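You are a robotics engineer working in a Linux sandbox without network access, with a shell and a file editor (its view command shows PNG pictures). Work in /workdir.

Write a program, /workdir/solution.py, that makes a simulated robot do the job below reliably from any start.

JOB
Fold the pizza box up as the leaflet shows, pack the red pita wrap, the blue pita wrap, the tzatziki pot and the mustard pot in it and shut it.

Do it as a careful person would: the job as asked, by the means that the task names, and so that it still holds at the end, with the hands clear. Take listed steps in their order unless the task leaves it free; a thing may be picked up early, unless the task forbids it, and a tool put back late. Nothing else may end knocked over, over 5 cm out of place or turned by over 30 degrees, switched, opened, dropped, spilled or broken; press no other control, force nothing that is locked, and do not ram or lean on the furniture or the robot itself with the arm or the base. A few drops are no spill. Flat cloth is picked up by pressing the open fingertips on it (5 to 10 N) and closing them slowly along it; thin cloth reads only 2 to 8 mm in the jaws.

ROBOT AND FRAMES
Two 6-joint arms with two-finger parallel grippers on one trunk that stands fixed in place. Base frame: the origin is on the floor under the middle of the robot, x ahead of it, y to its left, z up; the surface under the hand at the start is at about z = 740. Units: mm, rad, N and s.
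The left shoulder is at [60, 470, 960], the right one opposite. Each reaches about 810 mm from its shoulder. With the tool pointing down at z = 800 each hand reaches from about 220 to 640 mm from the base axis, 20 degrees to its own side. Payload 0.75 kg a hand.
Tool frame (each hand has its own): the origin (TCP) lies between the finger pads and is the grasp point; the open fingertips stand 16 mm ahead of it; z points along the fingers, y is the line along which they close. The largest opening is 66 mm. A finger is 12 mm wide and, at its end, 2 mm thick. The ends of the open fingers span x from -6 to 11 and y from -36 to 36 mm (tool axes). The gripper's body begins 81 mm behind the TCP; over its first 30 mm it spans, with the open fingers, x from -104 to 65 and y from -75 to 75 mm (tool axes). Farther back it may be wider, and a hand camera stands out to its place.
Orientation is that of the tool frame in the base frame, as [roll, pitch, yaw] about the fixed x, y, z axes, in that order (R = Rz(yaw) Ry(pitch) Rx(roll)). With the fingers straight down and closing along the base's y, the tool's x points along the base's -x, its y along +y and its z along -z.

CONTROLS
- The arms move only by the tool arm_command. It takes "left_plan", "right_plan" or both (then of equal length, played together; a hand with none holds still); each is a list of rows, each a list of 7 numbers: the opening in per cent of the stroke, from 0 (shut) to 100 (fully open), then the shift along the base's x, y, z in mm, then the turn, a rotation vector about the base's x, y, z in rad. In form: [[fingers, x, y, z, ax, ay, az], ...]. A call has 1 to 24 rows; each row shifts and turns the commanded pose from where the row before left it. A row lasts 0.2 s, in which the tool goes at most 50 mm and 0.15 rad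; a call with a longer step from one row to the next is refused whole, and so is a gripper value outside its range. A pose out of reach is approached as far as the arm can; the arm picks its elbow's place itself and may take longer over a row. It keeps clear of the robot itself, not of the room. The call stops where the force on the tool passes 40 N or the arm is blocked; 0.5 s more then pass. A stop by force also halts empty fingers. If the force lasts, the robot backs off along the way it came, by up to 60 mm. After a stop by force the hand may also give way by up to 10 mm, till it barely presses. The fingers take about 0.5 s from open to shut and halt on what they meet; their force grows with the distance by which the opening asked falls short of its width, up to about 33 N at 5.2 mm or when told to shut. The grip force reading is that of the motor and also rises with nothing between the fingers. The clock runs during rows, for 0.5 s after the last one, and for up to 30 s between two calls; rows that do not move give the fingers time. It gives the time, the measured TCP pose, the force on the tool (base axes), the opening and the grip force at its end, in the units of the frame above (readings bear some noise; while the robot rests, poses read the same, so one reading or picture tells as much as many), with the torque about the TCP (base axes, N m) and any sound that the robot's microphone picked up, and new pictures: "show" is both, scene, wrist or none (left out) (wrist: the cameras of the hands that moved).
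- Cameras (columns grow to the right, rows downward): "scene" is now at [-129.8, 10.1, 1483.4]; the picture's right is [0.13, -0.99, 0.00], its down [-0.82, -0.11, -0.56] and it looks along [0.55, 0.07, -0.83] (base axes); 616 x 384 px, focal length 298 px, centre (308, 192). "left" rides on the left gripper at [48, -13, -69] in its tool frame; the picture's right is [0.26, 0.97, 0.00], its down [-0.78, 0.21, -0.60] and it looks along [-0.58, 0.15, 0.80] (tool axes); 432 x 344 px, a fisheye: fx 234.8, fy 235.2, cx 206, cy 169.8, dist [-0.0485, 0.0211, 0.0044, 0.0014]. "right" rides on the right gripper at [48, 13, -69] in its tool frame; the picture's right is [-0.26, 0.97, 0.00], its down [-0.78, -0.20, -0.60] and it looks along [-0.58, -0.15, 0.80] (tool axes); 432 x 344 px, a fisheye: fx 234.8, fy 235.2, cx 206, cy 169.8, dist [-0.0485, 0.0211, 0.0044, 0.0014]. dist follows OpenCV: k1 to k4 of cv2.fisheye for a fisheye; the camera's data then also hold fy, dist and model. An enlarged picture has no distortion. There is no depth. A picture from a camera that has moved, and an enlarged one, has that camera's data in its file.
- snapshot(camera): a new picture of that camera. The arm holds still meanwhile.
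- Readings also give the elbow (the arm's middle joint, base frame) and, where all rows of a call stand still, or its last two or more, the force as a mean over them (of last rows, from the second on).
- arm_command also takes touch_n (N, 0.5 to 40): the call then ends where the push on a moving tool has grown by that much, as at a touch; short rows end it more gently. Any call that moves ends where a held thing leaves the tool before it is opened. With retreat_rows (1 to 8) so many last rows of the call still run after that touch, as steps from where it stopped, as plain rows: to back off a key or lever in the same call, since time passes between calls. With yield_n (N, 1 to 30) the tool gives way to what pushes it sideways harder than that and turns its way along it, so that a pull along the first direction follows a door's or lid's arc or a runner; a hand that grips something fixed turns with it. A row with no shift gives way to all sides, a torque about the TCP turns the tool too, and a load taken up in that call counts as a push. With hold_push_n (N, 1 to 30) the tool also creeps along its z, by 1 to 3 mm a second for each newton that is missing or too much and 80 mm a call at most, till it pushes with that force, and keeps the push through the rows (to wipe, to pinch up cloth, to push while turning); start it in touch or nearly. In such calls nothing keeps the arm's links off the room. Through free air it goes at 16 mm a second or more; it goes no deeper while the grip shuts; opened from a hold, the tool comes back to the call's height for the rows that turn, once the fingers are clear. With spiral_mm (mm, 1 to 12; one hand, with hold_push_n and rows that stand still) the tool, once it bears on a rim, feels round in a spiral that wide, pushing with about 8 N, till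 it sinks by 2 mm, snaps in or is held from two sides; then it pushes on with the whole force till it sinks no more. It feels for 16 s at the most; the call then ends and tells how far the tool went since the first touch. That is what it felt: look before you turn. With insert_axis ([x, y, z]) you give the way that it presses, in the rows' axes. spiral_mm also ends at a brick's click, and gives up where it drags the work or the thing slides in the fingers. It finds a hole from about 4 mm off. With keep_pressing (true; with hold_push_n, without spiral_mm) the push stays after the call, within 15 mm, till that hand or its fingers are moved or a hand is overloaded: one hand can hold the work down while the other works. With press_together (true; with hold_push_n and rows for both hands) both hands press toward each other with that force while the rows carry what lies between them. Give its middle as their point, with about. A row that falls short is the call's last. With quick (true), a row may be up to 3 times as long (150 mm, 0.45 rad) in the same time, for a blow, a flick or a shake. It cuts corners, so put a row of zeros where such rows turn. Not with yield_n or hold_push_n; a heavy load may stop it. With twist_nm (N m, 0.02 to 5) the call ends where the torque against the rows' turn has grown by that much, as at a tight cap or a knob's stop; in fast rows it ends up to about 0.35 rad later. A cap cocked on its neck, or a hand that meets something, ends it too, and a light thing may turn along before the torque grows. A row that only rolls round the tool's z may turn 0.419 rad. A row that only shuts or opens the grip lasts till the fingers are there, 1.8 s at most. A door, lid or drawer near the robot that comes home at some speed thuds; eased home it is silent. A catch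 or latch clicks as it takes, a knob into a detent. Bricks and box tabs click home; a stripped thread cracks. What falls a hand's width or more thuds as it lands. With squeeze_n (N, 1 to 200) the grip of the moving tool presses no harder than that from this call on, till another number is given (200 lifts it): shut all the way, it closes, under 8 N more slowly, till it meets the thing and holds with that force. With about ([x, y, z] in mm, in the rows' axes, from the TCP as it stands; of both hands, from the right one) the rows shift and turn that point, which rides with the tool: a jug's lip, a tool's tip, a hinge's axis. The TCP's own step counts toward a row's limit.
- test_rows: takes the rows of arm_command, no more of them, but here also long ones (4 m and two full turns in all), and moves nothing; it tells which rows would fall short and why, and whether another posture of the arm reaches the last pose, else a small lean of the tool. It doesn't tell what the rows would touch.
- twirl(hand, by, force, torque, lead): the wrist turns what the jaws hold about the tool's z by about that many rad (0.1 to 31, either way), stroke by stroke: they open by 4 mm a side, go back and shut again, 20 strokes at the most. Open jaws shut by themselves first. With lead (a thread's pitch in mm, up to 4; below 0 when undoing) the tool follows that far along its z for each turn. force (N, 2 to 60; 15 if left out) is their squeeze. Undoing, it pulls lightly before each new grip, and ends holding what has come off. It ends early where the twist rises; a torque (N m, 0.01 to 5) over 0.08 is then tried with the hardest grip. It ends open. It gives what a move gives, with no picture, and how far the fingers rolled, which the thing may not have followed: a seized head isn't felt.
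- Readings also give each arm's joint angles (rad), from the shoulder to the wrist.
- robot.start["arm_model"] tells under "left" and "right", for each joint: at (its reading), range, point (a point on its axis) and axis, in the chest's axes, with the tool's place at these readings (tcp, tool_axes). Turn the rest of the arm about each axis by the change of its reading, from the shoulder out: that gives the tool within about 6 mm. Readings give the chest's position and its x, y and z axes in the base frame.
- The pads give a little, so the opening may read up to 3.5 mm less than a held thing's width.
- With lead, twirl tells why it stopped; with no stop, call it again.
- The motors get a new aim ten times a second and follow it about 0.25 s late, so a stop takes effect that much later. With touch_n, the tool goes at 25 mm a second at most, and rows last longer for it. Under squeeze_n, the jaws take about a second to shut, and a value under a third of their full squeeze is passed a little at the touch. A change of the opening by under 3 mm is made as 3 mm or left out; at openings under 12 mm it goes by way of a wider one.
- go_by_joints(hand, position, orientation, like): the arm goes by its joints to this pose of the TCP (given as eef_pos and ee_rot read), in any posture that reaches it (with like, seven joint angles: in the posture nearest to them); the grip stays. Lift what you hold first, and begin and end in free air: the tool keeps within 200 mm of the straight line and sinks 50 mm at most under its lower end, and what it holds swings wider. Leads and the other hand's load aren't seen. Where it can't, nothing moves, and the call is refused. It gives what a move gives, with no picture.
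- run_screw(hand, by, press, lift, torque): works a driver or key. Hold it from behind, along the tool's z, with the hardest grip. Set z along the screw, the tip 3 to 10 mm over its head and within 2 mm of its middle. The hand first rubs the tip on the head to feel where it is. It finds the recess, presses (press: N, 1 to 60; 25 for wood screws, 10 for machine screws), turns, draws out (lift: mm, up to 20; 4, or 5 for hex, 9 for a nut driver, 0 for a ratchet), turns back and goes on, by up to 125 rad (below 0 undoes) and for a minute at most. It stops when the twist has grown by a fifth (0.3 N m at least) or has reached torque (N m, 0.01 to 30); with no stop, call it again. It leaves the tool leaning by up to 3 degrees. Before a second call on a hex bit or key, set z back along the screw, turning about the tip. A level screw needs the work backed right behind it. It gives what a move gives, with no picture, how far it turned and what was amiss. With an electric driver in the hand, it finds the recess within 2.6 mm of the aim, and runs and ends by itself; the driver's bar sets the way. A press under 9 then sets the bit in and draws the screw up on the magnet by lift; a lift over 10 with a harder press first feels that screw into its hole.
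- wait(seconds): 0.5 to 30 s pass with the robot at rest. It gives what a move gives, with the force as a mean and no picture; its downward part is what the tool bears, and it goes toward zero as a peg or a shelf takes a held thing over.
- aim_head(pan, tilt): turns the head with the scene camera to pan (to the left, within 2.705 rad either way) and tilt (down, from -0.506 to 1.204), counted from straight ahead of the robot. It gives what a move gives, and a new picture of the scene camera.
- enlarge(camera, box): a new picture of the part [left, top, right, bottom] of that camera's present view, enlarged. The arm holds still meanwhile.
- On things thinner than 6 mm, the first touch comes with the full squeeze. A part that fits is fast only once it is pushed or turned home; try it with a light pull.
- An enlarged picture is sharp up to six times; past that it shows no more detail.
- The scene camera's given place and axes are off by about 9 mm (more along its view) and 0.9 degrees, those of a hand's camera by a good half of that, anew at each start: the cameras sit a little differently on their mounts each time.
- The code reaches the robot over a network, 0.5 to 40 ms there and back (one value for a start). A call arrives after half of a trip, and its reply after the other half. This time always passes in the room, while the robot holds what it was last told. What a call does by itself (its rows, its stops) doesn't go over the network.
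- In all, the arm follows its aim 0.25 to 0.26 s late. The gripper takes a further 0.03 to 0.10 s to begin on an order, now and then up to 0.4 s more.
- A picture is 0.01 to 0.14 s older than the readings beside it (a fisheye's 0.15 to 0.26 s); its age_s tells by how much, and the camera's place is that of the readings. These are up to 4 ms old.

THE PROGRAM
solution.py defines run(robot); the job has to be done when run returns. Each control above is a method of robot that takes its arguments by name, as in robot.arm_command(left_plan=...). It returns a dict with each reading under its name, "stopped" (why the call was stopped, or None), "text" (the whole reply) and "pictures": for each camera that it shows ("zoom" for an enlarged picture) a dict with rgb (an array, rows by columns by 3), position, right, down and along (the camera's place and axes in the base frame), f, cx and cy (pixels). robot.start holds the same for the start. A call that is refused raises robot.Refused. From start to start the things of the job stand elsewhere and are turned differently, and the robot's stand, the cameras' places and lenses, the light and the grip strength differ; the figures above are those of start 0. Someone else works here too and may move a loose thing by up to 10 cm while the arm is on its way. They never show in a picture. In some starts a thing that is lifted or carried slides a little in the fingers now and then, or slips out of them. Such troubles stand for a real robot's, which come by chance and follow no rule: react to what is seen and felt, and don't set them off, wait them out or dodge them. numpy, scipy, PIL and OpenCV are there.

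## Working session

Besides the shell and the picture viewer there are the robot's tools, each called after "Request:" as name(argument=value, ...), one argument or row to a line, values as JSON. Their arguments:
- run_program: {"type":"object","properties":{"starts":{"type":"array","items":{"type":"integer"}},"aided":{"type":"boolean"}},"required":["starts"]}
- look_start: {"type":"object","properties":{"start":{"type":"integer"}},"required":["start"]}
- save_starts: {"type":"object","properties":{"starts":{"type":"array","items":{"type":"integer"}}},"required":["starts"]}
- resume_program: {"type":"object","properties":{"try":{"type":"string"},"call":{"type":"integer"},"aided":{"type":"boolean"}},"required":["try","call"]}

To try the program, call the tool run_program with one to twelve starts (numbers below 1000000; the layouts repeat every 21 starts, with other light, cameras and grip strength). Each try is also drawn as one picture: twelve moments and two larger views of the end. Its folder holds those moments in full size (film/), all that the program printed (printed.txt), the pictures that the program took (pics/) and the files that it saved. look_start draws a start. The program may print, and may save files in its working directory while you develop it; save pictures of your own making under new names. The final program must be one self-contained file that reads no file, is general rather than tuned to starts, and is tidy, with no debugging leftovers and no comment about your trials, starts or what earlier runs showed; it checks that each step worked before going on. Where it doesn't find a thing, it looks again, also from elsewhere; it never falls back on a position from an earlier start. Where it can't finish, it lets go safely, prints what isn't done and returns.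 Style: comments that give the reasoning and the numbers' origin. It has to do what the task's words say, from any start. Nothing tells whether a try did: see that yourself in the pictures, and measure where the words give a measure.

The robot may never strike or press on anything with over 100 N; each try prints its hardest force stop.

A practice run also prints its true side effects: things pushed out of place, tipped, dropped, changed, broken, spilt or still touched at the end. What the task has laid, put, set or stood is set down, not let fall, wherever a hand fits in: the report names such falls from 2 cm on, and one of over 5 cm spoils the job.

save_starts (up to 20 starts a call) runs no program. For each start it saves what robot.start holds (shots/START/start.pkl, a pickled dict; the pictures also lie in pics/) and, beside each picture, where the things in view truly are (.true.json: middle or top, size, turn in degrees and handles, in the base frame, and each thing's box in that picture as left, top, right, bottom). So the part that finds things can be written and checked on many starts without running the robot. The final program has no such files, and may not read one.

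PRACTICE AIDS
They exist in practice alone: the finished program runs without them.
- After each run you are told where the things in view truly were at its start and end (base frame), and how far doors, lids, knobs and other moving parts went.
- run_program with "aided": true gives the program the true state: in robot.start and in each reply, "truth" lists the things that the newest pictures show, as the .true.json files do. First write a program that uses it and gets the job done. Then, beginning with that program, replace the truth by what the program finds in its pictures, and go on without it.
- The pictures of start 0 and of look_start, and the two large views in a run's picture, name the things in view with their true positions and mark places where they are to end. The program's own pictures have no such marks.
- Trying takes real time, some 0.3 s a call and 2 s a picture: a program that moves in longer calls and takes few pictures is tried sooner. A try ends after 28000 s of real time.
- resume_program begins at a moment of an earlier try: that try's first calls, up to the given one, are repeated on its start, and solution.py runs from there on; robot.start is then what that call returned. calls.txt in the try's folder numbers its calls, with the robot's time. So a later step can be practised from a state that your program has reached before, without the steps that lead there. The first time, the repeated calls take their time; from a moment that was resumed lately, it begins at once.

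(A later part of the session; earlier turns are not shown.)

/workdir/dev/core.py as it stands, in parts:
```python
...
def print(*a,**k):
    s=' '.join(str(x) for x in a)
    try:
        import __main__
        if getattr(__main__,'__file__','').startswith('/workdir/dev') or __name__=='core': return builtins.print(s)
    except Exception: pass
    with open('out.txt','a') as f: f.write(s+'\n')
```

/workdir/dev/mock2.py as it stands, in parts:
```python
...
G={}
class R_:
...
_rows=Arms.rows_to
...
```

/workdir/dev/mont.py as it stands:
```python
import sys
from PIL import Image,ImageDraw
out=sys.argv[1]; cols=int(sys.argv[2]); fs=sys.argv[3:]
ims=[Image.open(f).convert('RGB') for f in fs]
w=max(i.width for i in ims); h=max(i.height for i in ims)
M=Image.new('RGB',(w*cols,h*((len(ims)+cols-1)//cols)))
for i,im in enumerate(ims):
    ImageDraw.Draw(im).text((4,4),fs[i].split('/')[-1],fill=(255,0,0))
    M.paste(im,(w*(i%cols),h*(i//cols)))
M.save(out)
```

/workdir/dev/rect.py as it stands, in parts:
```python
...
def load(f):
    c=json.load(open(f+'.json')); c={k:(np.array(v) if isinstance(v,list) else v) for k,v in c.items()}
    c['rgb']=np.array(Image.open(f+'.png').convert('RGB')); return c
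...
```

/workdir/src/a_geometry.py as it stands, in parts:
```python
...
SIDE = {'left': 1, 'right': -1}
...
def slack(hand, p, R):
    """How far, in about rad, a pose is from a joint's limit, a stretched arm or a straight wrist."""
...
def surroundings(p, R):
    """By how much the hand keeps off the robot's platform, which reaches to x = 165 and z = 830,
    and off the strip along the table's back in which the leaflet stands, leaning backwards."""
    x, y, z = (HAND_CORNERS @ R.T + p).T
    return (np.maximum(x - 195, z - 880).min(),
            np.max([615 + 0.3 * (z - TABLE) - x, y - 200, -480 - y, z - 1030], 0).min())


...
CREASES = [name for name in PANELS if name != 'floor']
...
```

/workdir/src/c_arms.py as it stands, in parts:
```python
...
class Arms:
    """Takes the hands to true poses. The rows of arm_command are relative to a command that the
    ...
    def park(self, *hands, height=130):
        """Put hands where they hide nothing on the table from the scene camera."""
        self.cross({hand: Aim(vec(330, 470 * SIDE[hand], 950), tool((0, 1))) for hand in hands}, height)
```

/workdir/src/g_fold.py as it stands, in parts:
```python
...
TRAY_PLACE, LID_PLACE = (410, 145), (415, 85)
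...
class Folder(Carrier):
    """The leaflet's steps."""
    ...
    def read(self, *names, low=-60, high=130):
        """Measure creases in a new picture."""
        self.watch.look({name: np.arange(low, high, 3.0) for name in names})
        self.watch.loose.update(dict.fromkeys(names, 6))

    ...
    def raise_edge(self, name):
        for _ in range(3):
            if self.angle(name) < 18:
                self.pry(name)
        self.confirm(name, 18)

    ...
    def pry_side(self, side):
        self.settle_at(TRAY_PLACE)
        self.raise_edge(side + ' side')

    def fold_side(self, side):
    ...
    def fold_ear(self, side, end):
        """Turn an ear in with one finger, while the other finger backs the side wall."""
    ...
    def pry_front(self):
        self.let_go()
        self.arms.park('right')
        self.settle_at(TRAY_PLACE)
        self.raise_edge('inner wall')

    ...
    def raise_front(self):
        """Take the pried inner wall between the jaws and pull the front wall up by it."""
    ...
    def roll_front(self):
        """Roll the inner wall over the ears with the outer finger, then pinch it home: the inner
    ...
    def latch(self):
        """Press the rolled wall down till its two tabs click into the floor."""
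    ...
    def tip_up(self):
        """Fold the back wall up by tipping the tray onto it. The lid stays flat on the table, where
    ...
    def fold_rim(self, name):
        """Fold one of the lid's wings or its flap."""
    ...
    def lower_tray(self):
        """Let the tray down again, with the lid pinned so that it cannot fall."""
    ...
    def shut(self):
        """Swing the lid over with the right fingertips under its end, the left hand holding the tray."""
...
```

```bash
cd /workdir; cat src/f_carry.py; cat dev/o.sh dev/calls.py dev/mk.sh dev/lib.py; ls; ls tries 2>/dev/null | tail -5; ls dev
```

```text
# ------------------------------------------------------------------------------ carrying

# The gripper's body, its camera bracket and the wrist as boxes in tool axes: low and high corners.
HAND_BOXES = vec([(-30, -75, -100), (-112, -25, -138), (-32, -32, -230)], [(30, 75, -60), (65, 25, -66), (32, 32, -100)])


def hand_clearance(aim, points):
    """About how near the hand, with its two wedge-shaped fingers, comes to any of the points."""
    local = (points - aim.p) @ aim.R
    body = np.maximum(HAND_BOXES[0] - local[:, None], local[:, None] - HAND_BOXES[1]).max(2).min(1)
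    x, y, back = np.abs(local[:, 0] - 2), np.abs(local[:, 1]) - aim.gap / 2, 16 - local[:, 2]
    fingers = np.max([x - 5 - 0.3 * back, -y, y - 2 - 0.39 * back, -back, back - 76], 0)
    return max(np.minimum(body, fingers).min(initial=50), 0)


def whole(name):
    """Points all over a thing, its bread included."""
    return np.vstack([WRAP * (k, 1, 1) for k in (1, 0.5, -0.5, -1)])[::3] if THINGS[name].shape is WRAP else POT[::2]


# Where each thing goes in the box, as (X, Y, yaw): on the side that its hand reaches best, with
# 25 mm to the walls for the fingers and, later, for the wings and the flap.
SPOTS = {'red pita wrap': (53, 0, 90), 'blue pita wrap': (-53, -2, 90),
         'tzatziki pot': (0, 40, 0), 'mustard pot': (0, -48, 0)}


# A way to carry a thing: the hand, its lean, and the heading of its jaws at either end.
Grip = namedtuple('Grip', 'score hand lean taking putting')


def opening(roll):
    """Rolled jaws open less, so that the lower finger need not go below the table."""
    return 56 if roll else STROKE


def grip_at(place, heading, lean, gap, rise=0):
    """The aim for a thing at a place. The hand leans by (tilt, roll): about the line along which
    the jaws close, and about the thing's length. The lower fingertip stays off the table."""
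    R = turn(UP, heading) @ turn(EY, lean[1]) @ tool((1, 0), (0, 1), lean[0])
    back = max(4, (16 * -R[2, 2] + 30 * abs(R[2, 1]) - 15.5) / -R[2, 2])
    return Aim(vec(*place[:2], TABLE + 17 + rise) - back * R[:, 2], R, gap)


class Carrier(Bench):
    """Finds the wraps and pots and carries them."""

    def __init__(self, robot):
        super().__init__(robot)
        self.places = {}        # (x, y, yaw) of each thing
        self.carried = None     # hand, and the aim at which what it holds can be put back

    def find(self, name, overview):
        """Find a thing in a picture of the whole table, then look at it closely."""
        near = spot_thing(overview, self.state, name)
        if near is None:
            raise Setback(f'the {name} is not to be seen')
        place, share = fit_thing(self.watch.enlarged([(*near, TABLE + 20)], 110), self.state, name, near)
        note(self.arms, ' find', name, place, float(share), truth_of(name, place))  #D
        self.places[name] = place if place is not None else vec(*near, 0)

    def tallest(self):
        return max(face[1][:, 2].max() for face in faces(self.state, UP).values()) - TABLE

    def obstacles(self, but):
        points = [face[1][face[1][:, 2] > TABLE + 5] for face in faces(self.state, UP).values()]
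        return np.vstack(points + [put_at(whole(name), place) for name, place in self.places.items() if name != but])

    def plan_grip(self, name, target, arrive):
        """How best to take a thing and set it down at the target: the hand as upright as the arm
        allows, with room all round. None if there is no way."""
        wrap, obstacles = THINGS[name].shape is WRAP, self.obstacles(name)

        def best(hand, lean, place, gap, height, least_room):
            options = []
            for heading in place[2] + (vec(90, 270) if wrap else np.arange(0, 360, 15)):
                aim = grip_at(place, heading, lean, gap)
                free = min(slack(hand, vec(*aim.p[:2], z), aim.R) for z in (aim.p[2], TABLE + height))
                platform, leaflet = surroundings(aim.p, aim.R)
                room = hand_clearance(aim, obstacles) if free > 0.05 and platform > 0 else -1
                if room >= least_room:
                    ease = 400 * min(free, 0.1) + 10 * min(free, 0.5) + 8 * min(room, 6) + min(room, 25)
                    options.append((ease + min(leaflet, 0), heading))
            return max(options, default=None)

        plans = []
        for hand, tilt, roll in product(SIDE, range(-45, 46, 5), range(-20, 21, 5) if wrap else [0]):
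            take = best(hand, (tilt, roll), self.places[name], opening(roll), 100, 0)
            put = take and best(hand, (tilt, roll), target, 48 if wrap else 58, arrive, 1.5)
            if put:
                plans.append(Grip(take[0] + put[0] - abs(tilt) - 8 * abs(roll), hand, (tilt, roll), take[1], put[1]))
        return max(plans, default=None)

    def take(self, name, target, arrive):
        """Pick a thing up in a grip that suits the target, and give that grip."""
        arms, wrap = self.arms, THINGS[name].shape is WRAP
        for _ in range(3):
            planned_for, grip = self.places[name], self.plan_grip(name, target, arrive)
            if grip is None:
                raise Setback(f'no hand can carry the {name} there')
            # From just above it, the hand's own camera tells best where it is now.
            hand, gap = grip.hand, opening(grip.lean[1])
            hover = grip_at(planned_for, grip.taking, grip.lean, gap, 60)
            arms.cross({hand: hover}, 100, 100 if self.tallest() < 70 else 190)
            arms.go(hand, hover, Aim(), Aim())
            place, share = fit_thing(self.watch.from_hand(hand), self.state, name, planned_for)
            note(arms, ' wrist', name, hand, grip.lean, float(grip.score), place if place is None else place - planned_for, float(share), truth_of(name, place))  #D
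            if place is None or share < 0.5:
                raise Setback(f'the {name} is not under the hand')
            self.places[name] = place
            twist = (place[2] - planned_for[2] + 90) % 180 - 90 if wrap else 0
            if norm(place[:2] - planned_for[:2]) < 18 and abs(twist) < 12:
                break
        else:
            raise Setback(f'the {name} does not stay where it was seen')
        down = grip_at(place, grip.taking + twist, grip.lean, gap)
        arms.descend({hand: down._replace(p=down.p + UP * 24)})
        arms.go(hand, down, step=6)
        self.carried = hand, down
        # Bread keeps a dent from 7 N on, and the pots are thin-walled.
        arms.go(hand, *[Aim(gap=0)] * 9, squeeze_n=4 if wrap else 6)
        arms.lift(hand, 25)
        self.check_grip(name, hand)
        return grip

    def check_grip(self, name, hand):
        """A wrap reads 39 mm in the jaws and a pot 49."""
        note(self.arms, ' grip', self.arms.gap(hand), self.arms.lag(hand))  #D
        if not 30 < self.arms.gap(hand) < 58:
            self.carried = None
            raise Setback(f'the {name} is not in the hand')

    def carry(self, name, target, floor):
        """Carry a thing to target(), a place on the table (floor 0) or on the box's floor."""
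        arms, planned_for, arrive = self.arms, target(), 110 if floor else 85
        grip = self.take(name, planned_for, arrive)
        hand, above = grip.hand, grip_at(planned_for, grip.putting, grip.lean, 0)
        # From the right, the way into the box leads over the half-raised lid and its flap.
        height = self.tallest() + 55 if floor and self.places[name][1] < self.state['y'] - 150 else arrive
        if height > arrive and slack(hand, vec(*arms.aim[hand].p[:2], TABLE + height), arms.aim[hand].R) < 0.05:
            arms.go(hand, Aim(arms.aim[hand].p + 60 * UP), Aim(arms.aim[hand].p + 60 * (UP - EX)))
        arms.cross({hand: above}, height, arrive)
        self.check_grip(name, hand)
        if floor:
            self.watch.look()
        place = target()
        down = grip_at(place, grip.putting + place[2] - planned_for[2], grip.lean, 0, floor)
        arms.go(hand, down._replace(p=vec(*down.p[:2], arms.aim[hand].p[2])))
        arms.descend({hand: down._replace(p=down.p + UP * 40)})
        self.check_grip(name, hand)
        self.carried = hand, down
        self.set_down()
        self.places[name] = place
        arms.park(hand, height=arrive)

    def set_down(self):
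        """Put what a hand holds down where it was last safe to, and open the jaws just clear of it."""
        (hand, down), arms = self.carried, self.arms
        if norm(down.p - arms.aim[hand].p) > 30:
            arms.cross({hand: down._replace(gap=0)}, arms.aim[hand].p[2] - TABLE)
        arms.go(hand, down._replace(gap=0), step=8)
        arms.go(hand, *[Aim(gap=arms.gap(hand) + 9)] * 3, Aim(down.p + UP * 60), step=10, squeeze_n=200)
        self.carried = None

    def recover(self):
        if self.carried and self.arms.gap(self.carried[0]) > 25:
            self.set_down()
        self.carried = None
        super().recover()

    def work_space(self, places):
        """Map of what the box sweeps on its way to the places, and of what the hands need there."""
        now, outlines = values(self.state, ('x', 'y', 'yaw')), []
        for share in np.linspace(0, 1, 8):
            pose = (1 - share) * now + share * vec(*places[0], 0)
            outlines += [put_at(RIMS[name][0], pose) for name in PANELS]
        for place in places:
            # The fingers pry from outside each edge, and the hand lies low before the front wall.
            for half_width, back, front in ((170, -415, 230), (55, 0, 340)):
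                corners = vec((-half_width, back, 0), (half_width, back, 0), (half_width, front, 0), (-half_width, front, 0))
                outlines.append(put_at(corners, (*place, 0)))
        return filled([to_cells(points) for points in outlines], MAP_SIZE)

    def set_aside(self, name, overview, free):
        """Move a thing to the nearest bare table in easy reach. free tells, as a map, how far it is
        to what has to stay clear."""
        others = filled([cv2.convexHull(to_cells(put_at(whole(other), place)).astype(np.float32))[:, 0]
                         for other, place in self.places.items() if other != name], MAP_SIZE)
        room = np.min([free - 25, distances(table_top(overview, self.state)) - 25, distances(1 - others) - 35], 0)
        x, y, _ = self.places[name]
        targets = product(range(290, 590, 20), range(-500, 601, 15), (0, 45, 90, 135) if THINGS[name].shape is WRAP else [0])
        targets = [t for t in sorted(targets, key=lambda t: np.hypot(t[0] - x, t[1] - y)) if least(room, name, t) > 0]
        target = next((vec(t) for t in targets[:60:4] if self.plan_grip(name, t, 85)), None)
        if target is None:
            raise Setback(f'there is no room for the {name}')
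        note(self.arms, 'aside', name, self.places[name], target)  #D
        self.carry(name, lambda: target, 0)

    def clear_way(self, places):
        """Move the things that lie where the box is to be worked on."""
        overview = self.watch.table()
        for name in THINGS:
            self.find(name, overview)
        free = distances(1 - self.work_space(places))
        for name in THINGS:
            if least(free, name, self.places[name]) < 12:
                self.set_aside(name, overview, free)

    def spot_in_box(self, name):
        R, origin = box_frame(self.state)
        x, y, yaw = SPOTS[name]
        return vec(*(origin + R @ (x, y, 0))[:2], yaw + self.state['yaw'])

    def in_box(self, name):
        R, origin = box_frame(self.state)
        return np.abs((vec(*self.places[name][:2], TABLE) - origin) @ R).max() < 80

    def pack(self, name):
        self.watch.look()
        overview = self.watch.table()
        self.find(name, overview)
        if not self.in_box(name):
            if not self.plan_grip(name, self.spot_in_box(name), 110):
                # It lies so awkwardly that it takes a second grip.
                self.set_aside(name, overview, distances(1 - self.work_space([values(self.state, ('x', 'y'))])))
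            self.carry(name, lambda: self.spot_in_box(name), CARD)
            self.watch.look()
            self.find(name, self.watch.table())
        if not self.in_box(name):
            raise Setback(f'the {name} is not in the box')
#!/bin/bash
# o.sh run start [grep pattern] [from] [to]
f=/workdir/runs/$(printf %03d $1)_start$2/out.txt
awk -v a=${4:-0} -v b=${5:-99999} '{n=substr($1,2)+0; if(n>=a && n<=b) print}' $f | grep -E -e "${3:-.}" | sed -E 's/ [0-9]+s / /; s/ +/ /g; s/\[ /[/g; s/ \]/]/g; s/\.( |\])/\1/g; s/ pita wrap| pot//g; s/array//g' | cut -c1-210
"""calls.py run start from to hand : tip in the box frame (state at first call), gap, force, truth angles"""
exec(open('/workdir/dev/lib.py').read())
np.set_printoptions(precision=1,suppress=True,linewidth=200)
r,s,a,b=map(int,sys.argv[1:5]); H=sys.argv[5:] or ['left']
L=pickle.load(open(f'/workdir/runs/{r:03d}_start{s}/log.pkl','rb')); st=L[a-1]['state']; BR,O=box_frame(st); print('box',vec(st['x'],st['y'],st['yaw']))
for i in range(a,min(b,len(L))+1):
    e=L[i-1]; R=e['r']; o=f"#{i} {e['name'][:5]}"
    if e['name'] in('arm_command','wait'):
      for h in H:
        p,M=forward(h,inverse(h,*read_pose(R,h))+values(st,OFFSET[h])); A=e['aim'][h]
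        o+=f" tip{(p+M@TIP-O)@BR} lag{(A[0]-p)@BR} g={R[h+'_finger_gap']}/{A[2]:.0f} F{vec(R[h+'_wrist_force'])@BR}"
    for x in R.get('truth') or []:
        if 'now' in x and abs(x['now'])>4 and 'ear' not in x['name']: o+=f" {short(tname(x['name']))}={x['now']:.0f}"
        if x['name']=='pizza box': o+=f" box{x['centre']}t{x['tilt']}"
    print(' '.join((o+f" {R.get('heard') or ''} {(R.get('stopped') or '')[:60]}").split()))
#!/bin/bash
# development build: the source parts, the debug hooks and an optional tail
cd /workdir/src; cat [a-h]_*.py z_debug.py "$@" > ../solution.py; python3 -m py_compile ../solution.py
import pickle,json,glob,sys,time,os
for _f in ('a_geometry','b_vision','b_wares'): exec(open(f'/workdir/src/{_f}.py').read())
np.set_printoptions(precision=2,suppress=True,linewidth=200)
def overlay(pic,st,col=(0,0,255)):
    im=pic.data['rgb'].copy(); pose=pic.pose(st)
    for n,(f,p,R) in faces(st,pose[0]).items():
        cv2.polylines(im,[np.round(np.clip(pic.project(p,pose),-2000,3000)*16).astype(np.int32)],True,col,1,cv2.LINE_AA,4)
    return im
def montage(ims,cols,f='/workdir/v/a.png'):
    from PIL import Image
    ims=[np.dstack([i]*3) if i.ndim==2 else i for i in ims]; ims=[i if i.dtype==np.uint8 else (np.clip(i,0,1)*255).astype('u1') for i in ims]
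    w=max(i.shape[1] for i in ims); h=max(i.shape[0] for i in ims); M=np.zeros((h*((len(ims)+cols-1)//cols),w*cols,3),'u1')
    for i,im in enumerate(ims): M[h*(i//cols):h*(i//cols)+im.shape[0],w*(i%cols):w*(i%cols)+im.shape[1]]=im
    Image.fromarray(M).save(f)
LAY=pickle.load(open('/workdir/dev/lay.pkl','rb'))
def tname(n):
    return n.replace('pizza box ','').replace('left','far').replace('right','near').replace('lid wing','wing')
def short(n): return ''.join(w[0] for w in n.split()[:-1]).upper()+n.split()[-1]
__pycache__
dev
pics
runs
shots
solution.py
src
start0
v
an1.py
box.py
cal.pkl
cal1.py
calls.py
carve.py
coll.py
core.py
e1.py
e10.py
e2.py
e3.py
e4.py
e5.py
e6.py
e7.py
e8.py
e9.py
err.py
f1.py
fit0.py
fr.py
fr2.py
fr3.py
id1.py
id2.py
id3.py
j.py
last.sh
lay.pkl
lay.py
lf.py
lib.py
mk.sh
mock.py
mock2.py
mockall.sh
mont.py
montage.py
o.sh
old_pry.py
rect.py
res.sh
stiff.py
t1.py
tp.py
vox.npz
```

```bash
cd /workdir; cat dev/res.sh dev/last.sh; ls runs | tail -12; ls runs/061_start0; head -5 runs/061_start0/calls.txt; tail -3 runs/061_start0/calls.txt; grep -n "open(" dev/e10.py dev/core.py dev/box.py | head; wc -l runs/061_start0/calls.txt; python3 -c "
import pickle;L=pickle.load(open('runs/061_start0/log.pkl','rb'));print(len(L))"; nproc; free -g
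```

```text
#!/bin/bash
# prints the last run's log and puts its last n zooms in v/a.png
cd /workdir; d=$(dev/last.sh); echo $d; cat $d/out.txt; n=${1:-1}
python3 dev/mont.py v/a.png $(( n>1 ? 2 : 1 )) $(ls $d/pics/*zoom.png | tail -$n); date +%T
#!/bin/bash
ls -d /workdir/runs/*/ | sort | tail -1 | sed 's:/$::'
060_start17
060_start18
060_start19
060_start2
060_start28
060_start3
060_start8
060_start9
061_start0
061_start13
061_start18
061_start4
calls.txt
film
film.png
log.pkl
out.txt
pics
printed.txt
solution.py
1 3.4 s arm_command
2 4.4 s aim_head
3 4.4 s enlarge
4 5.2 s enlarge
5 10.5 s arm_command
694 1031.6 s arm_command
695 1032.5 s arm_command
696 1033.4 s arm_command
dev/core.py:145:    def save(s): pickle.dump(s.log,open('log.pkl','wb'))
dev/core.py:161:    with open('out.txt','a') as f: f.write(s+'\n')
696 runs/061_start0/calls.txt
696
2
               total        used        free      shared  buff/cache   available
Mem:               3           0           3           0           0           3
Swap:              0           0           0
```

```bash
cd /workdir; cat dev/mock2.py; bash dev/o.sh 61 0 '==|SETB|pinch|rolled|HEARD|STOP|front' | head -70
```

```text
"""dry run of solution.py on a perfect fake robot"""
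import sys,pickle,types,time,os
os.chdir('/tmp'); src=open('/workdir/solution.py').read(); exec(src)
LAY=pickle.load(open('/workdir/dev/lay.pkl','rb'))
def record(*a): pass
V=len(sys.argv)>2
def note(arms,*a,quiet=False):
    if a[0] in ('==',): G['step']=a[1]
    if a[0]=='SETBACK' or (V and a[0]=='aside') or (a[0]==' wrist' and (V or abs(a[3][0])>25 or a[3][1] or a[4]<150)): print('  ',*a[:5])
peek=wrist_check=truth_of=angles=lambda *a:''
dump=lambda:None
G={}
class R_:
    Refused=KeyError
    start=pickle.load(open('/workdir/shots/0/start.pkl','rb'))
def call(self,control,**k):
    G['calls']+=1; G['t']+=.5+.2*max([len(v) for n,v in k.items() if n.endswith('plan')]+[0])+k.get('seconds',0); self.clicks=2*(G['step']=='latch the tabs'); return {'stopped':None,'text':''}
Arms.call=call
_pose=Arms.pose; Arms.pose=lambda s,h:_pose(s,h) if s.aim[h].p is None else s.aim[h][:2]
Arms.gap=lambda s,h:(45 if G.get('job') and G['job'].carried else max(s.aim[h].gap,50*(G['step'].startswith('lift')))) if h in s.aim else 66
_rows=Arms.rows_to
def rows_to(s,h,goal,n):
    r=_rows(s,h,goal,n); o='left' if h=='right' else 'right'; a=s.aim[o]
    pts=vec([HAND_CORNERS[i]*(1-k)+HAND_CORNERS[j]*k for i in range(21) for j in range(i+1) for k in (0,.5)])@a.R.T+a.p
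    J=G['job']; things=[put_at(whole(n),p) for n,p in J.places.items() if not (G['step'].endswith(n) or G['step']=='make room')]
    w=G['worst'].setdefault(G['step'],[9,99,True,99]); w[0]=min(w[0],slack(h,goal.p,goal.R)); w[1]=min(w[1],hand_clearance(goal,pts)); w[2]&=bool(min(surroundings(goal.p,goal.R))>0)
    if things: w[3]=min(w[3],hand_clearance(goal,np.vstack(things)))
    return r
Arms.rows_to=rows_to
def look(s,creases=(),**k):
    for n in creases: s.state[n]=max(s.state.get(n,0),35 if G['step'].startswith('lift') else 0)
Watch.look=look; Watch.aim_head=lambda *a:None; Watch.table=Watch.from_hand=lambda *a:None
def survey(s): b=G['L']['pizza box']; s.state.update(x=b['centre'][0],y=b['centre'][1],yaw=b['yaw']%360-180)
Watch.survey=survey
def find(s,n,o): t=G['L'][n]; s.places.setdefault(n,vec(*t['centre'][:2],t['yaw']+90))
Carrier.find=find; fit_thing=lambda p,s,n,near:(near,1)
def table_top(*a): return filled([to_cells(vec((235,-515),(800,-515),(800,650),(235,650)))],MAP_SIZE)
_init=Folder.__init__
def init(s,r): G['job']=None; _init(s,r); G['job']=s
Folder.__init__=init
for k in eval(sys.argv[1]):
    G.update(L=LAY[k],calls=0,t=0,worst={},step='start'); t0=time.time(); print(k); run(R_())
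    for n,w in G['worst'].items():
        if V or w[0]<.02 or w[1]<8 or not w[2] or w[3]<2: print(f'     {n}: slack {w[0]:.2f} hands {w[1]:.0f} clear {w[2]} things {w[3]:.0f}')
    if V: print('   calls',G['calls'],'t',round(G['t']),'cpu',round(time.time()-t0))
#2 == look the blank over
#92 == make room
#130 == lift the near side
#192 SETBACK lift the near side the box does not slide into place
#193 == lift the near side
#254 SETBACK lift the near side the box does not slide into place
#255 == lift the near side
#298 == lift the far side
#359 SETBACK lift the far side the box does not slide into place
#360 == lift the far side
#421 SETBACK lift the far side the box does not slide into place
#422 == lift the far side
#453 == fold the near side
#487 == fold the far side
#502 == fold the near front ear
#509 ear near front ear lag=[0.1 -1.9 0.4] NFear=131
#515 == fold the far front ear
#522 ear far front ear lag=[-0.6 0 0.5] FFear=137
#528 == fold the near back ear
#549 == fold the far back ear
#570 == lift the front wall
#625 == raise the front wall
#666 front grip 2.0 Iwall=14
#669 front raised 1.7 [2.9 -4.6 5.2] Fwall=88
#674 == roll the front wall over
#681 rolled [-0.8 -1 -1.8] NFear=90 Iwall=47 Wtop=98 Nside=90 Fwall=88 NBear=86 Fside=90 FBear=90 FFear=90
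#685 pinch 8.2 NFear=90 Iwall=109 Wtop=71 Nside=90 Fwall=90 NBear=86 Fside=90 FBear=89 FFear=90
#693 SETBACK roll the front wall over the box is not to be seen as expected
#694 == roll the front wall over
#694 SETBACK roll the front wall over the right hand cannot pass that high
#695 == roll the front wall over
#695 SETBACK roll the front wall over the right hand cannot pass that high
#696 == roll the front wall over
#696 SETBACK roll the front wall over the right hand cannot pass that high
```

```bash
cd /workdir; for s in 0 4 13 18; do echo S$s; bash dev/o.sh 61 $s 'look|drag|STOP' 60 200 | head -16; done
```

```text
S0
#131 look [408.8 88.7 -37.2] q=0.99 [7.8 -3.3 -0.2]
#139 look [408.7 88.6 -37.2] q=0.99 [7.7 -3.4 -0.2]
#144 drag lag [-2 0 -2.3] [4 0.4 -4.5]
#147 look [429 147.5 -11] q=0.88 [7 -3.5 -0]
#155 look [428.8 147.4 -11.2] q=0.89 [6.8 -3.6 -0.2]
#159 drag lag [-3 -4.1 -2.2] [8.2 -5.3 -4.3]
#162 look [428.5 151.4 -5.9] q=0.83 [7.5 -3.6 0.1]
#170 look [428.4 151.3 -6] q=0.87 [7.4 -3.7 -0]
#174 drag lag [-6 -5.3 -2.3] [7.2 -4.5 -4.2]
#177 look [427.4 148.9 -5.2] q=0.86 [7.4 -3.1 -0.2]
#185 look [427.2 148.9 -5.3] q=0.91 [7.2 -3.1 -0.3]
#189 drag lag [-6 -5.5 -1.9] [2.8 -2.7 -4.3]
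#192 look [426.4 150 -3.7] q=0.85 [7.4 -3 -0.7]
#194 look [426.5 150 -3.7] q=0.84 [7.5 -3 -0.7]
S4
#156 look [421 134.7 -0.1] q=0.99 [-0 4.7 -0.1]
#164 look [421 134.7 -0.2] q=0.97 [0 4.7 -0.2]
#168 drag lag [-2.4 -0.5 0.3] [-5.6 4.5 -4]
#171 look [414.9 142.6 0.4] q=0.97 [-0.1 5.6 0.4]
#173 look [414.9 142.5 0.4] q=0.96 [-0.1 5.5 0.4]
#196 look! [419.7 139.5 -0.4] q=0.95 [-0.3 5.5 0.6] Nside=30/31
#197 look [419.7 139.4 -0.4] q=0.98 [-0.3 5.4 0.6]
#199 look [419.8 139.4 -0.4] q=0.96 [-0.2 5.4 0.6]
S13
#132 look [451.5 228.2 -18.1] q=0.92 [2.5 -1.8 -0.1]
#140 look [451.3 228.1 -18.2] q=0.97 [2.3 -1.9 -0.2]
#144 drag lag [-8.8 -8.2 -2] [3.9 -3.3 -1.7]
#147 look [429.3 161 -7.1] q=0.97 [1.3 -2 -0.1]
#155 look [429.2 160.9 -7.2] q=0.97 [1.2 -2.1 -0.2]
#159 drag lag [-5.6 -5.9 -2] [4.4 -3.3 -1.8]
#162 look [415.4 149.6 -2.3] q=0.98 [1.4 -1.4 -0.3]
#164 look [415.4 150 -2.3] q=0.95 [1.4 -1 -0.3]
#186 look! [424.8 145.9 -3.4] q=0.93 [1.8 -1.1 -0.4] Nside=27/28
#187 look [424.7 145.9 -3.4] q=0.97 [1.7 -1.1 -0.4]
#195 look [424.6 146 -3.4] q=0.91 [1.6 -1 -0.4]
#199 drag lag [-6.2 -3 -2.2] [1.8 0.5 -1.7]
S18
#133 look [406.1 48.8 -18.5] q=0.99 [9.1 5.8 0.5]
#141 look [406 48.8 -18.5] q=0.99 [9 5.8 0.5]
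#145 STOP stopped in row 6 (right hand): the force on the tool passed its limit at 40 N (the readings are from after the stop); the commanded pose is now the me
#149 look [410.6 66.6 -15.8] q=0.98 [8.6 5.6 1.2]
#157 look [410.5 66.6 -15.8] q=0.97 [8.5 5.6 1.2]
#161 STOP stopped in row 4 (right hand): the force on the tool passed its limit at 40 N (the readings are from after the stop); the commanded pose is now the me
#165 look [410.8 71.1 -14.9] q=0.98 [8.8 5.1 1.1]
#173 look [410.7 71.1 -14.9] q=0.98 [8.7 5.1 1.1]
#177 STOP stopped in row 3 (right hand): the force on the tool passed its limit at 40 N (the readings are from after the stop); the commanded pose is now the me
#181 look [412.5 76.2 -14.1] q=0.96 [8.5 5.2 0.9]
#189 look [412.4 76.2 -14] q=0.95 [8.4 5.2 1]
#193 drag lag [-2.9 1 -2.5] [-2.8 4.4 -3.9]
#196 look [419.9 141.3 -3.4] q=0.93 [6.9 6.3 0.6]
```

```bash
cd /workdir; grep -n -i -E "pinch|click|press|rolled" runs/05[0-9]_start*/out.txt runs/04[5-9]_start*/out.txt | cut -c1-260 | head -50
```

```text
runs/050_start4/out.txt:15:pinch #64 tip=[ 0.  99.  22.1] F=[-2.  -2.8 19.5] gap=18.6 | Fwall=89 Iwall=65 LBear=88 LFear=90 Lside=90 RBear=86 RFear=90 Rside=90 Wtop=95 | box ([401.0, 132.0, 741.0], 179.0, 0)
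runs/053_start4/out.txt:7:pinch #18 tip=[ 2.  88.4  6.2] F=[-1.   1.4  5.8] gap=8.2 | Fwall=90 Iwall=109 LBear=87 LFear=90 Lside=90 RBear=86 RFear=90 Rside=90 Wtop=71 | box ([387.0, 96.0, 742.0], 180.0, 0)
runs/056_start4/out.txt:8:press 0 #14 tip=[ -2.5 104.5  52.6] F=[-2.1  2.3  4.3] gap=0.0 | Fwall=90 Iwall=99 LBear=87 LFear=90 Lside=90 RBear=86 RFear=90 Rside=90 Wtop=80 | box ([387.0, 95.0, 741.0], 180.0, 0)
runs/056_start4/out.txt:9:   SOUND heard: click, click
runs/056_start4/out.txt:10:press 10 #15 tip=[ -2.2 103.7  52.5] F=[-0.   0.4  6.6] gap=0.0 | Fwall=90 Iwall=99 LBear=87 LFear=90 Lside=90 RBear=86 RFear=90 Rside=90 Wtop=80 | box ([388.0, 95.0, 741.0], 180.0, 0)
runs/056_start4/out.txt:11:press 18 #16 tip=[ -2.2 103.7  52.3] F=[ 3.5 -2.8 13.3] gap=0.0 | Fwall=90 Iwall=98 LBear=87 LFear=90 Lside=90 RBear=86 RFear=90 Rside=90 Wtop=80 | box ([388.0, 95.0, 741.0], 180.0, 0)
runs/056_start4/out.txt:12:press 26 #17 tip=[ -2.3 103.6  51.3] F=[ 4.9 -5.1 19.4] gap=0.0 | Fwall=89 Iwall=91 LBear=87 LFear=90 Lside=90 RBear=86 RFear=90 Rside=90 Wtop=88 | box ([388.0, 95.0, 742.0], 180.0, 0)
runs/057_start4/out.txt:8:press #24 tip=[  -1.6 -138.4  217.3] F=[ 7.5 -7.9 27.4] gap=0.0 | Bwall=87 Fwall=91 Iwall=90 LBear=89 Lside=90 RBear=89 Rside=90 Wtop=89 | box ([415.0, 41.0, 848.0], -180.0, 87)
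runs/059_start4/out.txt:33:press #73 tip=[ 1.2 72.1 52.2] F=[0.4 0.1 0.7] gap=0.0 | Bwall=90 Fwall=89 Iwall=92 LLwing=88 Lside=90 lid=91 Lflap=102 RLwing=92 Rside=89 Wtop=87 | box ([403.0, 31.0, 741.0], -174.0, 0)
runs/059_start4/out.txt:34:press #74 tip=[-0.1 71.2 50.7] F=[1.5 1.8 5.5] gap=0.0 | Bwall=90 Fwall=89 Iwall=92 LLwing=88 Lside=90 lid=92 Lflap=102 RLwing=92 Rside=89 Wtop=87 | box ([403.0, 31.0, 741.0], -174.0, 0)
runs/045_start4/out.txt:25:pinch #117 tip=[  0.5 103.   14.8] F=[ 1.4 -2.   0.5] gap=0.0 | Iwall=10 LBear=83 LFear=89 Lside=69 RBear=93 RFear=81 Rside=70 | box ([404.0, 118.0, 741.0], 178.0, 0)
```

```bash
cd /workdir; python3 dev/calls.py 61 0 680 690 left | cut -c1-220; python3 - <<'E'
import json,glob
f=sorted(glob.glob('/workdir/shots/0/pics/*scene*.true.json')+glob.glob('/workdir/shots/0/*scene*.true.json'))[0]
t=json.load(open(f))
for x in (t if isinstance(t,list) else t.get('things',t)):
    if 'inner' in x['name'] or 'top' in x['name'] or x['name']=='pizza box' or 'front wall' in x['name'] or 'tab' in x['name'] or 'slot' in x['name']: print(x)
E
```

```text
box [405.4 136.5   1.6]
#680 arm_c tip[ 0.9 96.3 24.3] lag[-0.8 -1. -1.8] g=29.0/29 F[ 2.1 -4. 6.7] box[401.0, 140.0, 741.0]t0 Wtop=98 Iwall=47 Fwall=88 Nside=90 Fside=90
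#681 enlar box[401.0, 140.0, 741.0]t0 Wtop=98 Iwall=47 Fwall=88 Nside=90 Fside=90
#682 arm_c tip[ 1.6 90. 7.3] lag[-1.6 -0.5 -0.8] g=38.9/39 F[-3.4 2.4 4.2] box[401.0, 140.0, 741.0]t0 Iwall=44 Fwall=88 Wtop=97 Nside=90 Fside=90
#683 arm_c tip[ 1.9 89.7 7. ] lag[-1.9 -0.2 -0.5] g=38.9/39 F[-3.6 2.4 3.9] box[401.0, 140.0, 741.0]t0 Iwall=44 Fwall=88 Wtop=97 Fside=90 Nside=90
#684 arm_c tip[ 2.8 89.4 5.9] lag[-2.7 0. 0.6] g=8.2/0 F[-0.9 1.6 0.1] box[403.0, 125.0, 743.0]t0 Fwall=90 Iwall=109 Wtop=71 Nside=90 Fside=90
#685 enlar box[403.0, 125.0, 743.0]t0 Fwall=90 Iwall=109 Wtop=71 Nside=90 Fside=90
#686 wait tip[ 2.8 89.3 5.7] lag[-2.7 0.1 0.8] g=8.2/0 F[-2.2 1.5 0.3] box[403.0, 125.0, 743.0]t0 Fwall=90 Iwall=109 Wtop=72 Nside=90 Fside=90
#687 arm_c tip[ 2.8 89.1 5.7] lag[-2.7 0.3 0.8] g=24.4/26 F[-1.7 2.7 0.9] box[403.0, 132.0, 742.0]t0 Iwall=92 Fwall=88 Wtop=69 Nside=90 Fside=90
#688 arm_c tip[-0.4 91.8 74.4] lag[ 0.4 -2.3 2.1] g=25.4/26 F[ 0.5 0.1 -3.7] box[399.0, 140.0, 781.0]t14 Fwall=88 Iwall=89 Wtop=69 Bwall=6 Fside=90 Nside=90
#689 arm_c tip[-67.6 337.5 195.3] lag[-0.7 -2.1 -1.3] g=25.4/26 F[ 4.1 -0.2 -0.7] box[323.0, 391.0, 882.0]t25 Fwall=88 Iwall=88 Wtop=69 Nside=90 Fside=90
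#690 arm_c tip[-67.8 337.5 195.1] lag[-0.6 -2.1 -1.1] g=25.4/26 F[ 4.2 -0. -1.6] box[323.0, 391.0, 882.0]t25 Fwall=88 Iwall=88 Wtop=69 Nside=90 Fside=90
{'name': 'pizza box', 'centre': [401.0, 93.0, 741.0], 'size': [203.0, 213.0, 3.0], 'yaw': 143.0, 'tilt': 0, 'foot_top_z': [740.0, 743.0], 'box': [259, 147, 357, 227]}
{'name': 'pizza box inner wall', 'centre': [514.0, 241.0, 741.0], 'handles': [[524.0, 254.0, 741.0]], 'moves': 'turns', 'axis': [0.8, -0.6, 0.0], 'pivot': [499.0, 222.0, 741.0], 'now': 0.0, 'shut_open': [90.0, 0.0], 'box': [240, 132, 294, 172]}
{'name': 'pizza box wall top', 'centre': [497.0, 219.0, 741.0], 'moves': 'turns', 'axis': [0.8, -0.6, 0.0], 'pivot': [495.0, 217.0, 741.0], 'now': 0.0, 'shut_open': [90.0, 0.0], 'box': [249, 139, 296, 173]}
{'name': 'pizza box front wall', 'centre': [481.0, 197.0, 741.0], 'moves': 'turns', 'axis': [0.8, -0.6, 0.0], 'pivot': [466.0, 178.0, 741.0], 'now': -0.0, 'shut_open': [90.0, 0.0], 'box': [249, 139, 307, 183]}
```

```bash
cd /workdir; cut -c1-250 runs/053_start4/out.txt; echo; cut -c1-250 runs/054_start4/out.txt | head -8; echo; cut -c1-250 runs/056_start4/out.txt | head -14; grep -n -A22 "def .*pinch\|^# *pinch\|pinch" runs/053_start4/solution.py | tail -40 | cut -c1-220
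```

```text
   travel [2.8 0.5 7.9] [-12.8 -25.9 -59.6] [0.9 0.5 1.7] [-1.4  0.1 -2.3]
   travel [-0.2  2.2  1.7] [0.8 3.  3. ]
wall #13 tip=[ -0.5 111.4  77.9] F=[-3.8  3.5  2.8] gap=49.8 | Fwall=90 Iwall=5 LBear=88 LFear=90 Lside=87 RBear=86 RFear=92 Rside=84 Wtop=25 | box ([387.0, 110.0, 741.0], -180.0, 0)
flat #14 tip=[-0.5 94.5 44.4] F=[ 1.3 -1.9  6.4] gap=50.1 | Fwall=86 Iwall=12 LBear=88 LFear=89 Lside=89 RBear=86 RFear=89 Rside=89 Wtop=93 | box ([387.0, 110.0, 741.0], -180.0, 0)
down #15 tip=[-0.5 94.2 24.4] F=[-0.1 -3.6  7.2] gap=27.8 | Fwall=88 Iwall=48 LBear=88 LFear=90 Lside=90 RBear=86 RFear=90 Rside=90 Wtop=97 | box ([387.0, 110.0, 741.0], -180.0, 0)
low #16 tip=[ 1.3 88.   8.5] F=[-3.4  1.9  5. ] gap=38.6 | Fwall=88 Iwall=45 LBear=88 LFear=90 Lside=90 RBear=86 RFear=90 Rside=90 Wtop=97 | box ([387.0, 110.0, 741.0], 180.0, 0)
pinch #18 tip=[ 2.  88.4  6.2] F=[-1.   1.4  5.8] gap=8.2 | Fwall=90 Iwall=109 LBear=87 LFear=90 Lside=90 RBear=86 RFear=90 Rside=90 Wtop=71 | box ([387.0, 96.0, 742.0], 180.0, 0)
[]
open #20 tip=[ 2.4 88.3  6.1] F=[ 2.6 -1.4 -0.1] gap=26.2 | Fwall=90 Iwall=109 LBear=87 LFear=90 Lside=90 RBear=86 RFear=90 Rside=90 Wtop=70 | box ([387.0, 96.0, 742.0], 180.0, 0)
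   travel [ 0.3  0.  -2.5] [ 1.  -5.2 -2.6] [0.  0.2 2. ] [-0.6  0.3  0.5]
 | Fwall=90 Iwall=109 LFear=90 RFear=90 Wtop=70 | box ([387.0, 96.0, 742.0], 180.0, 0)

lid flap: zo=0.6 zi=3.1 out=8.1 7.0/-0.1 6.8/-0.1 -1.5/-0.2 | seat d=15 g=53.8 -0.0/-0.1 [22: 33 g=51.4 d=15 F=23] rest 14 | seat d=14 g=52.3 0.7/-0.2 [38: 67 g=43.5 d=14 F=24] rest 35 35.0 [390.0, 99.0, 742.0]
right lid wing: zo=-1.9 zi=3.0 out=8.5 6.2/-1.3 6.2/-1.4 6.3/-1.4 | seat d=7 g=52.6 -0.7/-0.4 [22: 0 g=29.4 d=3 F=15] rest 0 0.3 [395.0, 103.0, 741.0]
right lid wing: zo=0.2 zi=2.8 out=8.6 4.4/0.1 -1.8/0.1 | seat d=16 g=50.6 0.1/0.2 [22: 0 g=30.7 d=12 F=15] rest 0 0.4 [397.0, 105.0, 742.0]
right lid wing: zo=0.3 zi=3.0 out=7.0 0.9/-0.1 -3.7/-0.2 | seat d=17 g=51.0 -0.1/-0.0 [22: 32 g=49.0 d=17 F=25] rest 13 | seat d=17 g=49.8 0.7/-0.1 [38: 64 g=42.9 d=16 F=23] rest 34 34.2 [400.0, 108.0, 742.0]
left lid wing: zo=2.9 zi=3.2 out=5.9 0.3/0.4 0.2/0.4 0.1/0.4 | seat d=2 g=31.4 0.1/-0.0 [22: 0 g=28.2 d=5 F=19] rest 0 0.0 [388.0, 109.0, 742.0]
left lid wing: zo=0.5 zi=2.6 out=7.6 1.1/-0.1 0.8/-0.0 0.8/-0.0 | seat d=13 g=51.5 0.0/0.2 [22: 31 g=49.4 d=13 F=23] rest 13 | seat d=14 g=50.4 0.6/0.3 [38: 64 g=43.5 d=13 F=30] rest 34 34.0 [386.0, 110.0, 742.0]
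   travel [-0.8  0.5 -0.7] [ 0.3 -1.1  2.1]
STOP right hand : row 3 (row 3: the arm would meet the robot's body; short by 4.0 mm and 0.0 rad)

sq 15 17.2 #3 tip=[  2.7 103.2   6.4] F=[-1.9  1.   7.8] gap=8.3 | Fwall=90 Iwall=109 LBear=87 LFear=90 Lside=90 RBear=86 RFear=90 Rside=90 Wtop=71 | box ([387.0, 96.0, 742.0], 180.0, 0)
sq 8 7.8 #4 tip=[  2.7 103.2   6.3] F=[-0.9  0.9  5.3] gap=8.8 | Fwall=90 Iwall=108 LBear=87 LFear=90 Lside=90 RBear=86 RFear=90 Rside=90 Wtop=72 | box ([387.0, 96.0, 742.0], 180.0, 0)
sq 5 6.9 #5 tip=[  2.7 103.2   6.2] F=[-0.3  0.5  4.9] gap=9.0 | Fwall=90 Iwall=107 LBear=87 LFear=90 Lside=90 RBear=86 RFear=90 Rside=90 Wtop=73 | box ([387.0, 96.0, 742.0], 180.0, 0)
down #6 tip=[  3.1 102.9   6. ] F=[-2.4  2.6  6.9] gap=9.0 | Fwall=90 Iwall=106 LBear=87 LFear=90 Lside=90 RBear=86 RFear=90 Rside=90 Wtop=74 | box ([387.0, 95.0, 741.0], 180.0, 0)
up #7 tip=[  2.9 103.    6. ] F=[-0.8 -0.   0.4] gap=9.0 | Fwall=90 Iwall=105 LBear=87 LFear=90 Lside=90 RBear=86 RFear=90 Rside=90 Wtop=75 | box ([387.0, 95.0, 741.0], 180.0, 0)
down #8 tip=[  2.9 102.9   5.9] F=[-1.5  2.2  7.1] gap=9.0 | Fwall=90 Iwall=105 LBear=87 LFear=90 Lside=90 RBear=86 RFear=90 Rside=90 Wtop=75 | box ([387.0, 95.0, 741.0], 180.0, 0)
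open #9 tip=[  3.3 102.8   5.6] F=[ 2.  -0.9 -0.3] gap=25.9 | Fwall=90 Iwall=103 LBear=87 LFear=90 Lside=90 RBear=86 RFear=90 Rside=90 Wtop=76 | box ([387.0, 95.0, 741.0], 180.0, 0)
press 0 #14 tip=[ -2.5 104.5  52.6] F=[-2.1  2.3  4.3] gap=0.0 | Fwall=90 Iwall=99 LBear=87 LFear=90 Lside=90 RBear=86 RFear=90 Rside=90 Wtop=80 | box ([387.0, 95.0, 741.0], 180.0, 0)
   SOUND heard: click, click
press 10 #15 tip=[ -2.2 103.7  52.5] F=[-0.   0.4  6.6] gap=0.0 | Fwall=90 Iwall=99 LBear=87 LFear=90 Lside=90 RBear=86 RFear=90 Rside=90 Wtop=80 | box ([388.0, 95.0, 741.0], 180.0, 0)
press 18 #16 tip=[ -2.2 103.7  52.3] F=[ 3.5 -2.8 13.3] gap=0.0 | Fwall=90 Iwall=98 LBear=87 LFear=90 Lside=90 RBear=86 RFear=90 Rside=90 Wtop=80 | box ([388.0, 95.0, 741.0], 180.0, 0)
press 26 #17 tip=[ -2.3 103.6  51.3] F=[ 4.9 -5.1 19.4] gap=0.0 | Fwall=89 Iwall=91 LBear=87 LFear=90 Lside=90 RBear=86 RFear=90 Rside=90 Wtop=88 | box ([388.0, 95.0, 742.0], 180.0, 0)
 | Fwall=89 Iwall=90 LFear=90 RFear=90 Wtop=89 | box ([387.0, 96.0, 742.0], 180.0, 0)
360:        s.pinch()
361:    def pinch(s):
362-        g=s.g; h='left'; R=tool((0,-1),0,y=(0,1)); Q=lambda gap,z=6.5,grip=None:s.W((0,109-gap/2,z),R,gap/.66 if grip is None else grip)
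363-        g.move(step=4,show='wrist',**{h:[Q(34,18),Q(39,11),Q(39)]}); s.rep('low',h)
364-        s.lift('right')
365:        r=g.move(show='wrist',**{h:[Q(39,grip=0)]*8}); s.rep('pinch',h); print([l for l in r['text'].split('\n') if 'sound' in l or 'click' in l])
366-        s.wait(2); g.move(show='wrist',**{h:[Q(39,grip=40)]*3}); s.rep('open',h); s.lift(h,70); s.park(); s.look()
367-    def park(s,*hs):
368-        s.travel(**{h:(A(330,470*SIDE[h],950),tool((1,0),0,x=(-1,0)),0) for h in hs or SIDE})
369-def run(robot):
370-    g=Rig(robot,OFF4); j=Job(g)
371-    try: job(g,j)
372-    finally: g.save()
373-def job(g,j):
374-    j.park(); j.look(); j.hold('right',(0,-30),F=20,Fr=0); j.roll(); g.zoom(j.c+A(0,0,20),60); g.angles()
```

```bash
cd /workdir; cat > dev/region.py <<'E'
"""slack / platform / leaflet margins of the fold steps for box poses around the places"""
import sys; sys.argv=['x','[]']
exec(open('/workdir/dev/mock2.py').read())
Folder.settle_at=lambda *a:None
def rows_to2(s,h,goal,n):
    r=_rows(s,h,goal,n); pl,lf=surroundings(goal.p,goal.R); w=G['w']
    for i,v in enumerate((slack(h,goal.p,goal.R),pl,lf)):
        if v<w[i][0]: w[i]=(round(v,2 if i==0 else 0),G['step'][:22]+h[0])
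    return r
Arms.rows_to=rows_to2
def tray(j):
    for side in('near','far'): G['step']='lift '+side; j.pry_side(side)
    for side in('near','far'): G['step']='fold '+side; j.fold_side(side)
    for e in('front','back'):
        for side in('near','far'): G['step']=f'ear {side} {e}'; j.fold_ear(side,e)
    G['step']='lift front'; j.pry_front(); G['step']='raise'; j.raise_front(); G['step']='roll'; j.roll_front(); G['step']='latch the tabs'; j.latch()
def lid(j):
    j.state.update({n:90 for n in CREASES if n.endswith(('side','ear','top','front wall','inner wall'))})
    G['step']='tip'; j.tip_up()
    for n in('near wing','far wing','lid flap'): G['step']='lift '+n; j.raise_edge(n); G['step']='fold '+n; j.fold_rim(n)
    G['step']='lower'; j.lower_tray(); G['step']='shut'; j.shut()
for f,P in((tray,TRAY_PLACE),(lid,LID_PLACE)):
  for d in [(0,0,0),(-25,0,0),(-12,0,0),(12,0,0),(20,0,0),(0,-25,0),(0,25,0),(0,0,-6),(0,0,6)]:
    G.update(calls=0,t=0,step='s',w=[(9,''),(999,''),(999,'')]); j=Folder(R_()); j.arms.park(*SIDE,height=240); j.state.update(x=P[0]+d[0],y=P[1]+d[1],yaw=d[2])
    try: f(j); e=''
    except Setback as s: e=G['step']+str(s)
    print(f.__name__,d,*G['w'],e)
E
python3 dev/region.py 2>&1 | sed 's/np.float64//g' | cut -c1-200; bash dev/o.sh 61 13 'wrist|SETB' 0 135; bash dev/o.sh 61 4 'wrist |SETB' 0 160
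```

```text
tray (0, 0, 0) ((0.03), 'lift farl') ((0.0), 'lift nearl') ((16.0), 'lift farl') 
tray (-25, 0, 0) ((0.14), 'sr') ((-25.0), 'lift nearl') ((41.0), 'lift farl') 
tray (-12, 0, 0) ((0.1), 'lift farl') ((-12.0), 'lift nearl') ((28.0), 'lift farl') 
tray (12, 0, 0) ((-0.04), 'lift farl') ((12.0), 'lift nearl') ((4.0), 'lift farl') 
tray (20, 0, 0) ((-0.09), 'lift farl') ((20.0), 'lift nearl') ((-4.0), 'lift farl') 
tray (0, -25, 0) ((-0.05), 'lift farl') ((0.0), 'lift nearl') ((16.0), 'lift farl') 
tray (0, 25, 0) ((-0.04), 'raiser') ((0.0), 'lift nearl') ((16.0), 'lift farl') 
tray (0, 0, -6) ((-0.04), 'lift farl') ((-2.0), 'lift nearl') ((9.0), 'lift farl') 
tray (0, 0, 6) ((0.06), 'raiser') ((-2.0), 'lift nearl') ((18.0), 'lift farl') 
lid (0, 0, 0) ((0.03), 'shutr') ((16.0), 'lift near wingr') ((22.0), 'lift far wingr') 
lid (-25, 0, 0) ((0.1), 'tipr') ((-9.0), 'lift near wingr') ((47.0), 'lift far wingr') 
lid (-12, 0, 0) ((0.07), 'shutr') ((4.0), 'lift near wingr') ((34.0), 'lift far wingr') 
lid (12, 0, 0) ((-0.02), 'shutr') ((28.0), 'lift near wingr') ((10.0), 'lift far wingr') 
lid (20, 0, 0) ((-0.05), 'shutr') ((36.0), 'lift near wingr') ((2.0), 'lift far wingr') 
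lid (0, -25, 0) ((0.14), 'sr') ((16.0), 'lift near wingr') ((22.0), 'lift far wingr') 
lid (0, 25, 0) ((-0.05), 'shutr') ((16.0), 'lift near wingr') ((22.0), 'lift far wingr') shutthe right hand cannot reach [412. 176. 814.]
lid (0, 0, -6) ((0.03), 'shutr') ((-17.0), 'lift near wingr') ((50.0), 'lift far wingr') 
lid (0, 0, 6) ((0.14), 'sr') ((44.0), 'lift near wingr') ((132.0), 'sl') lift far wingthe right hand cannot pass that high
#101 wrist blue right (5, 0) 225.7 [-2.7 -0.2 0.4] 1.0 err [-3.6 -4.1] -1 z=757.0 tilt=0
#118 wrist mustard right (0, 0) 234.1 [0.6 0.3 13.9] 1.0 err [-2.9 -0.9] 0 z=756.0 tilt=0
#100 wrist red left (0, 0) 236.0 [-0.4 -1.6 -5.4] 0.5 err [-3.8 1.6] 1 z=757.0 tilt=0
#100 SETBACK make room the red is not under the hand
#110 wrist blue right (0, 0) 236.0 [0.4 2.9 1] 1.0 err [3 5.2] 0 z=757.0 tilt=0
#126 wrist tzatziki left (0, 0) 230.5 [0.9 -2.7 -7.4] 1.0 err [-1.5 3] 0 z=756.0 tilt=0
#142 wrist mustard right (0, 0) 233.3 [2.9 -0.3 1.4] 1.0 err [4.2 3.6] 0 z=756.0 tilt=0
```

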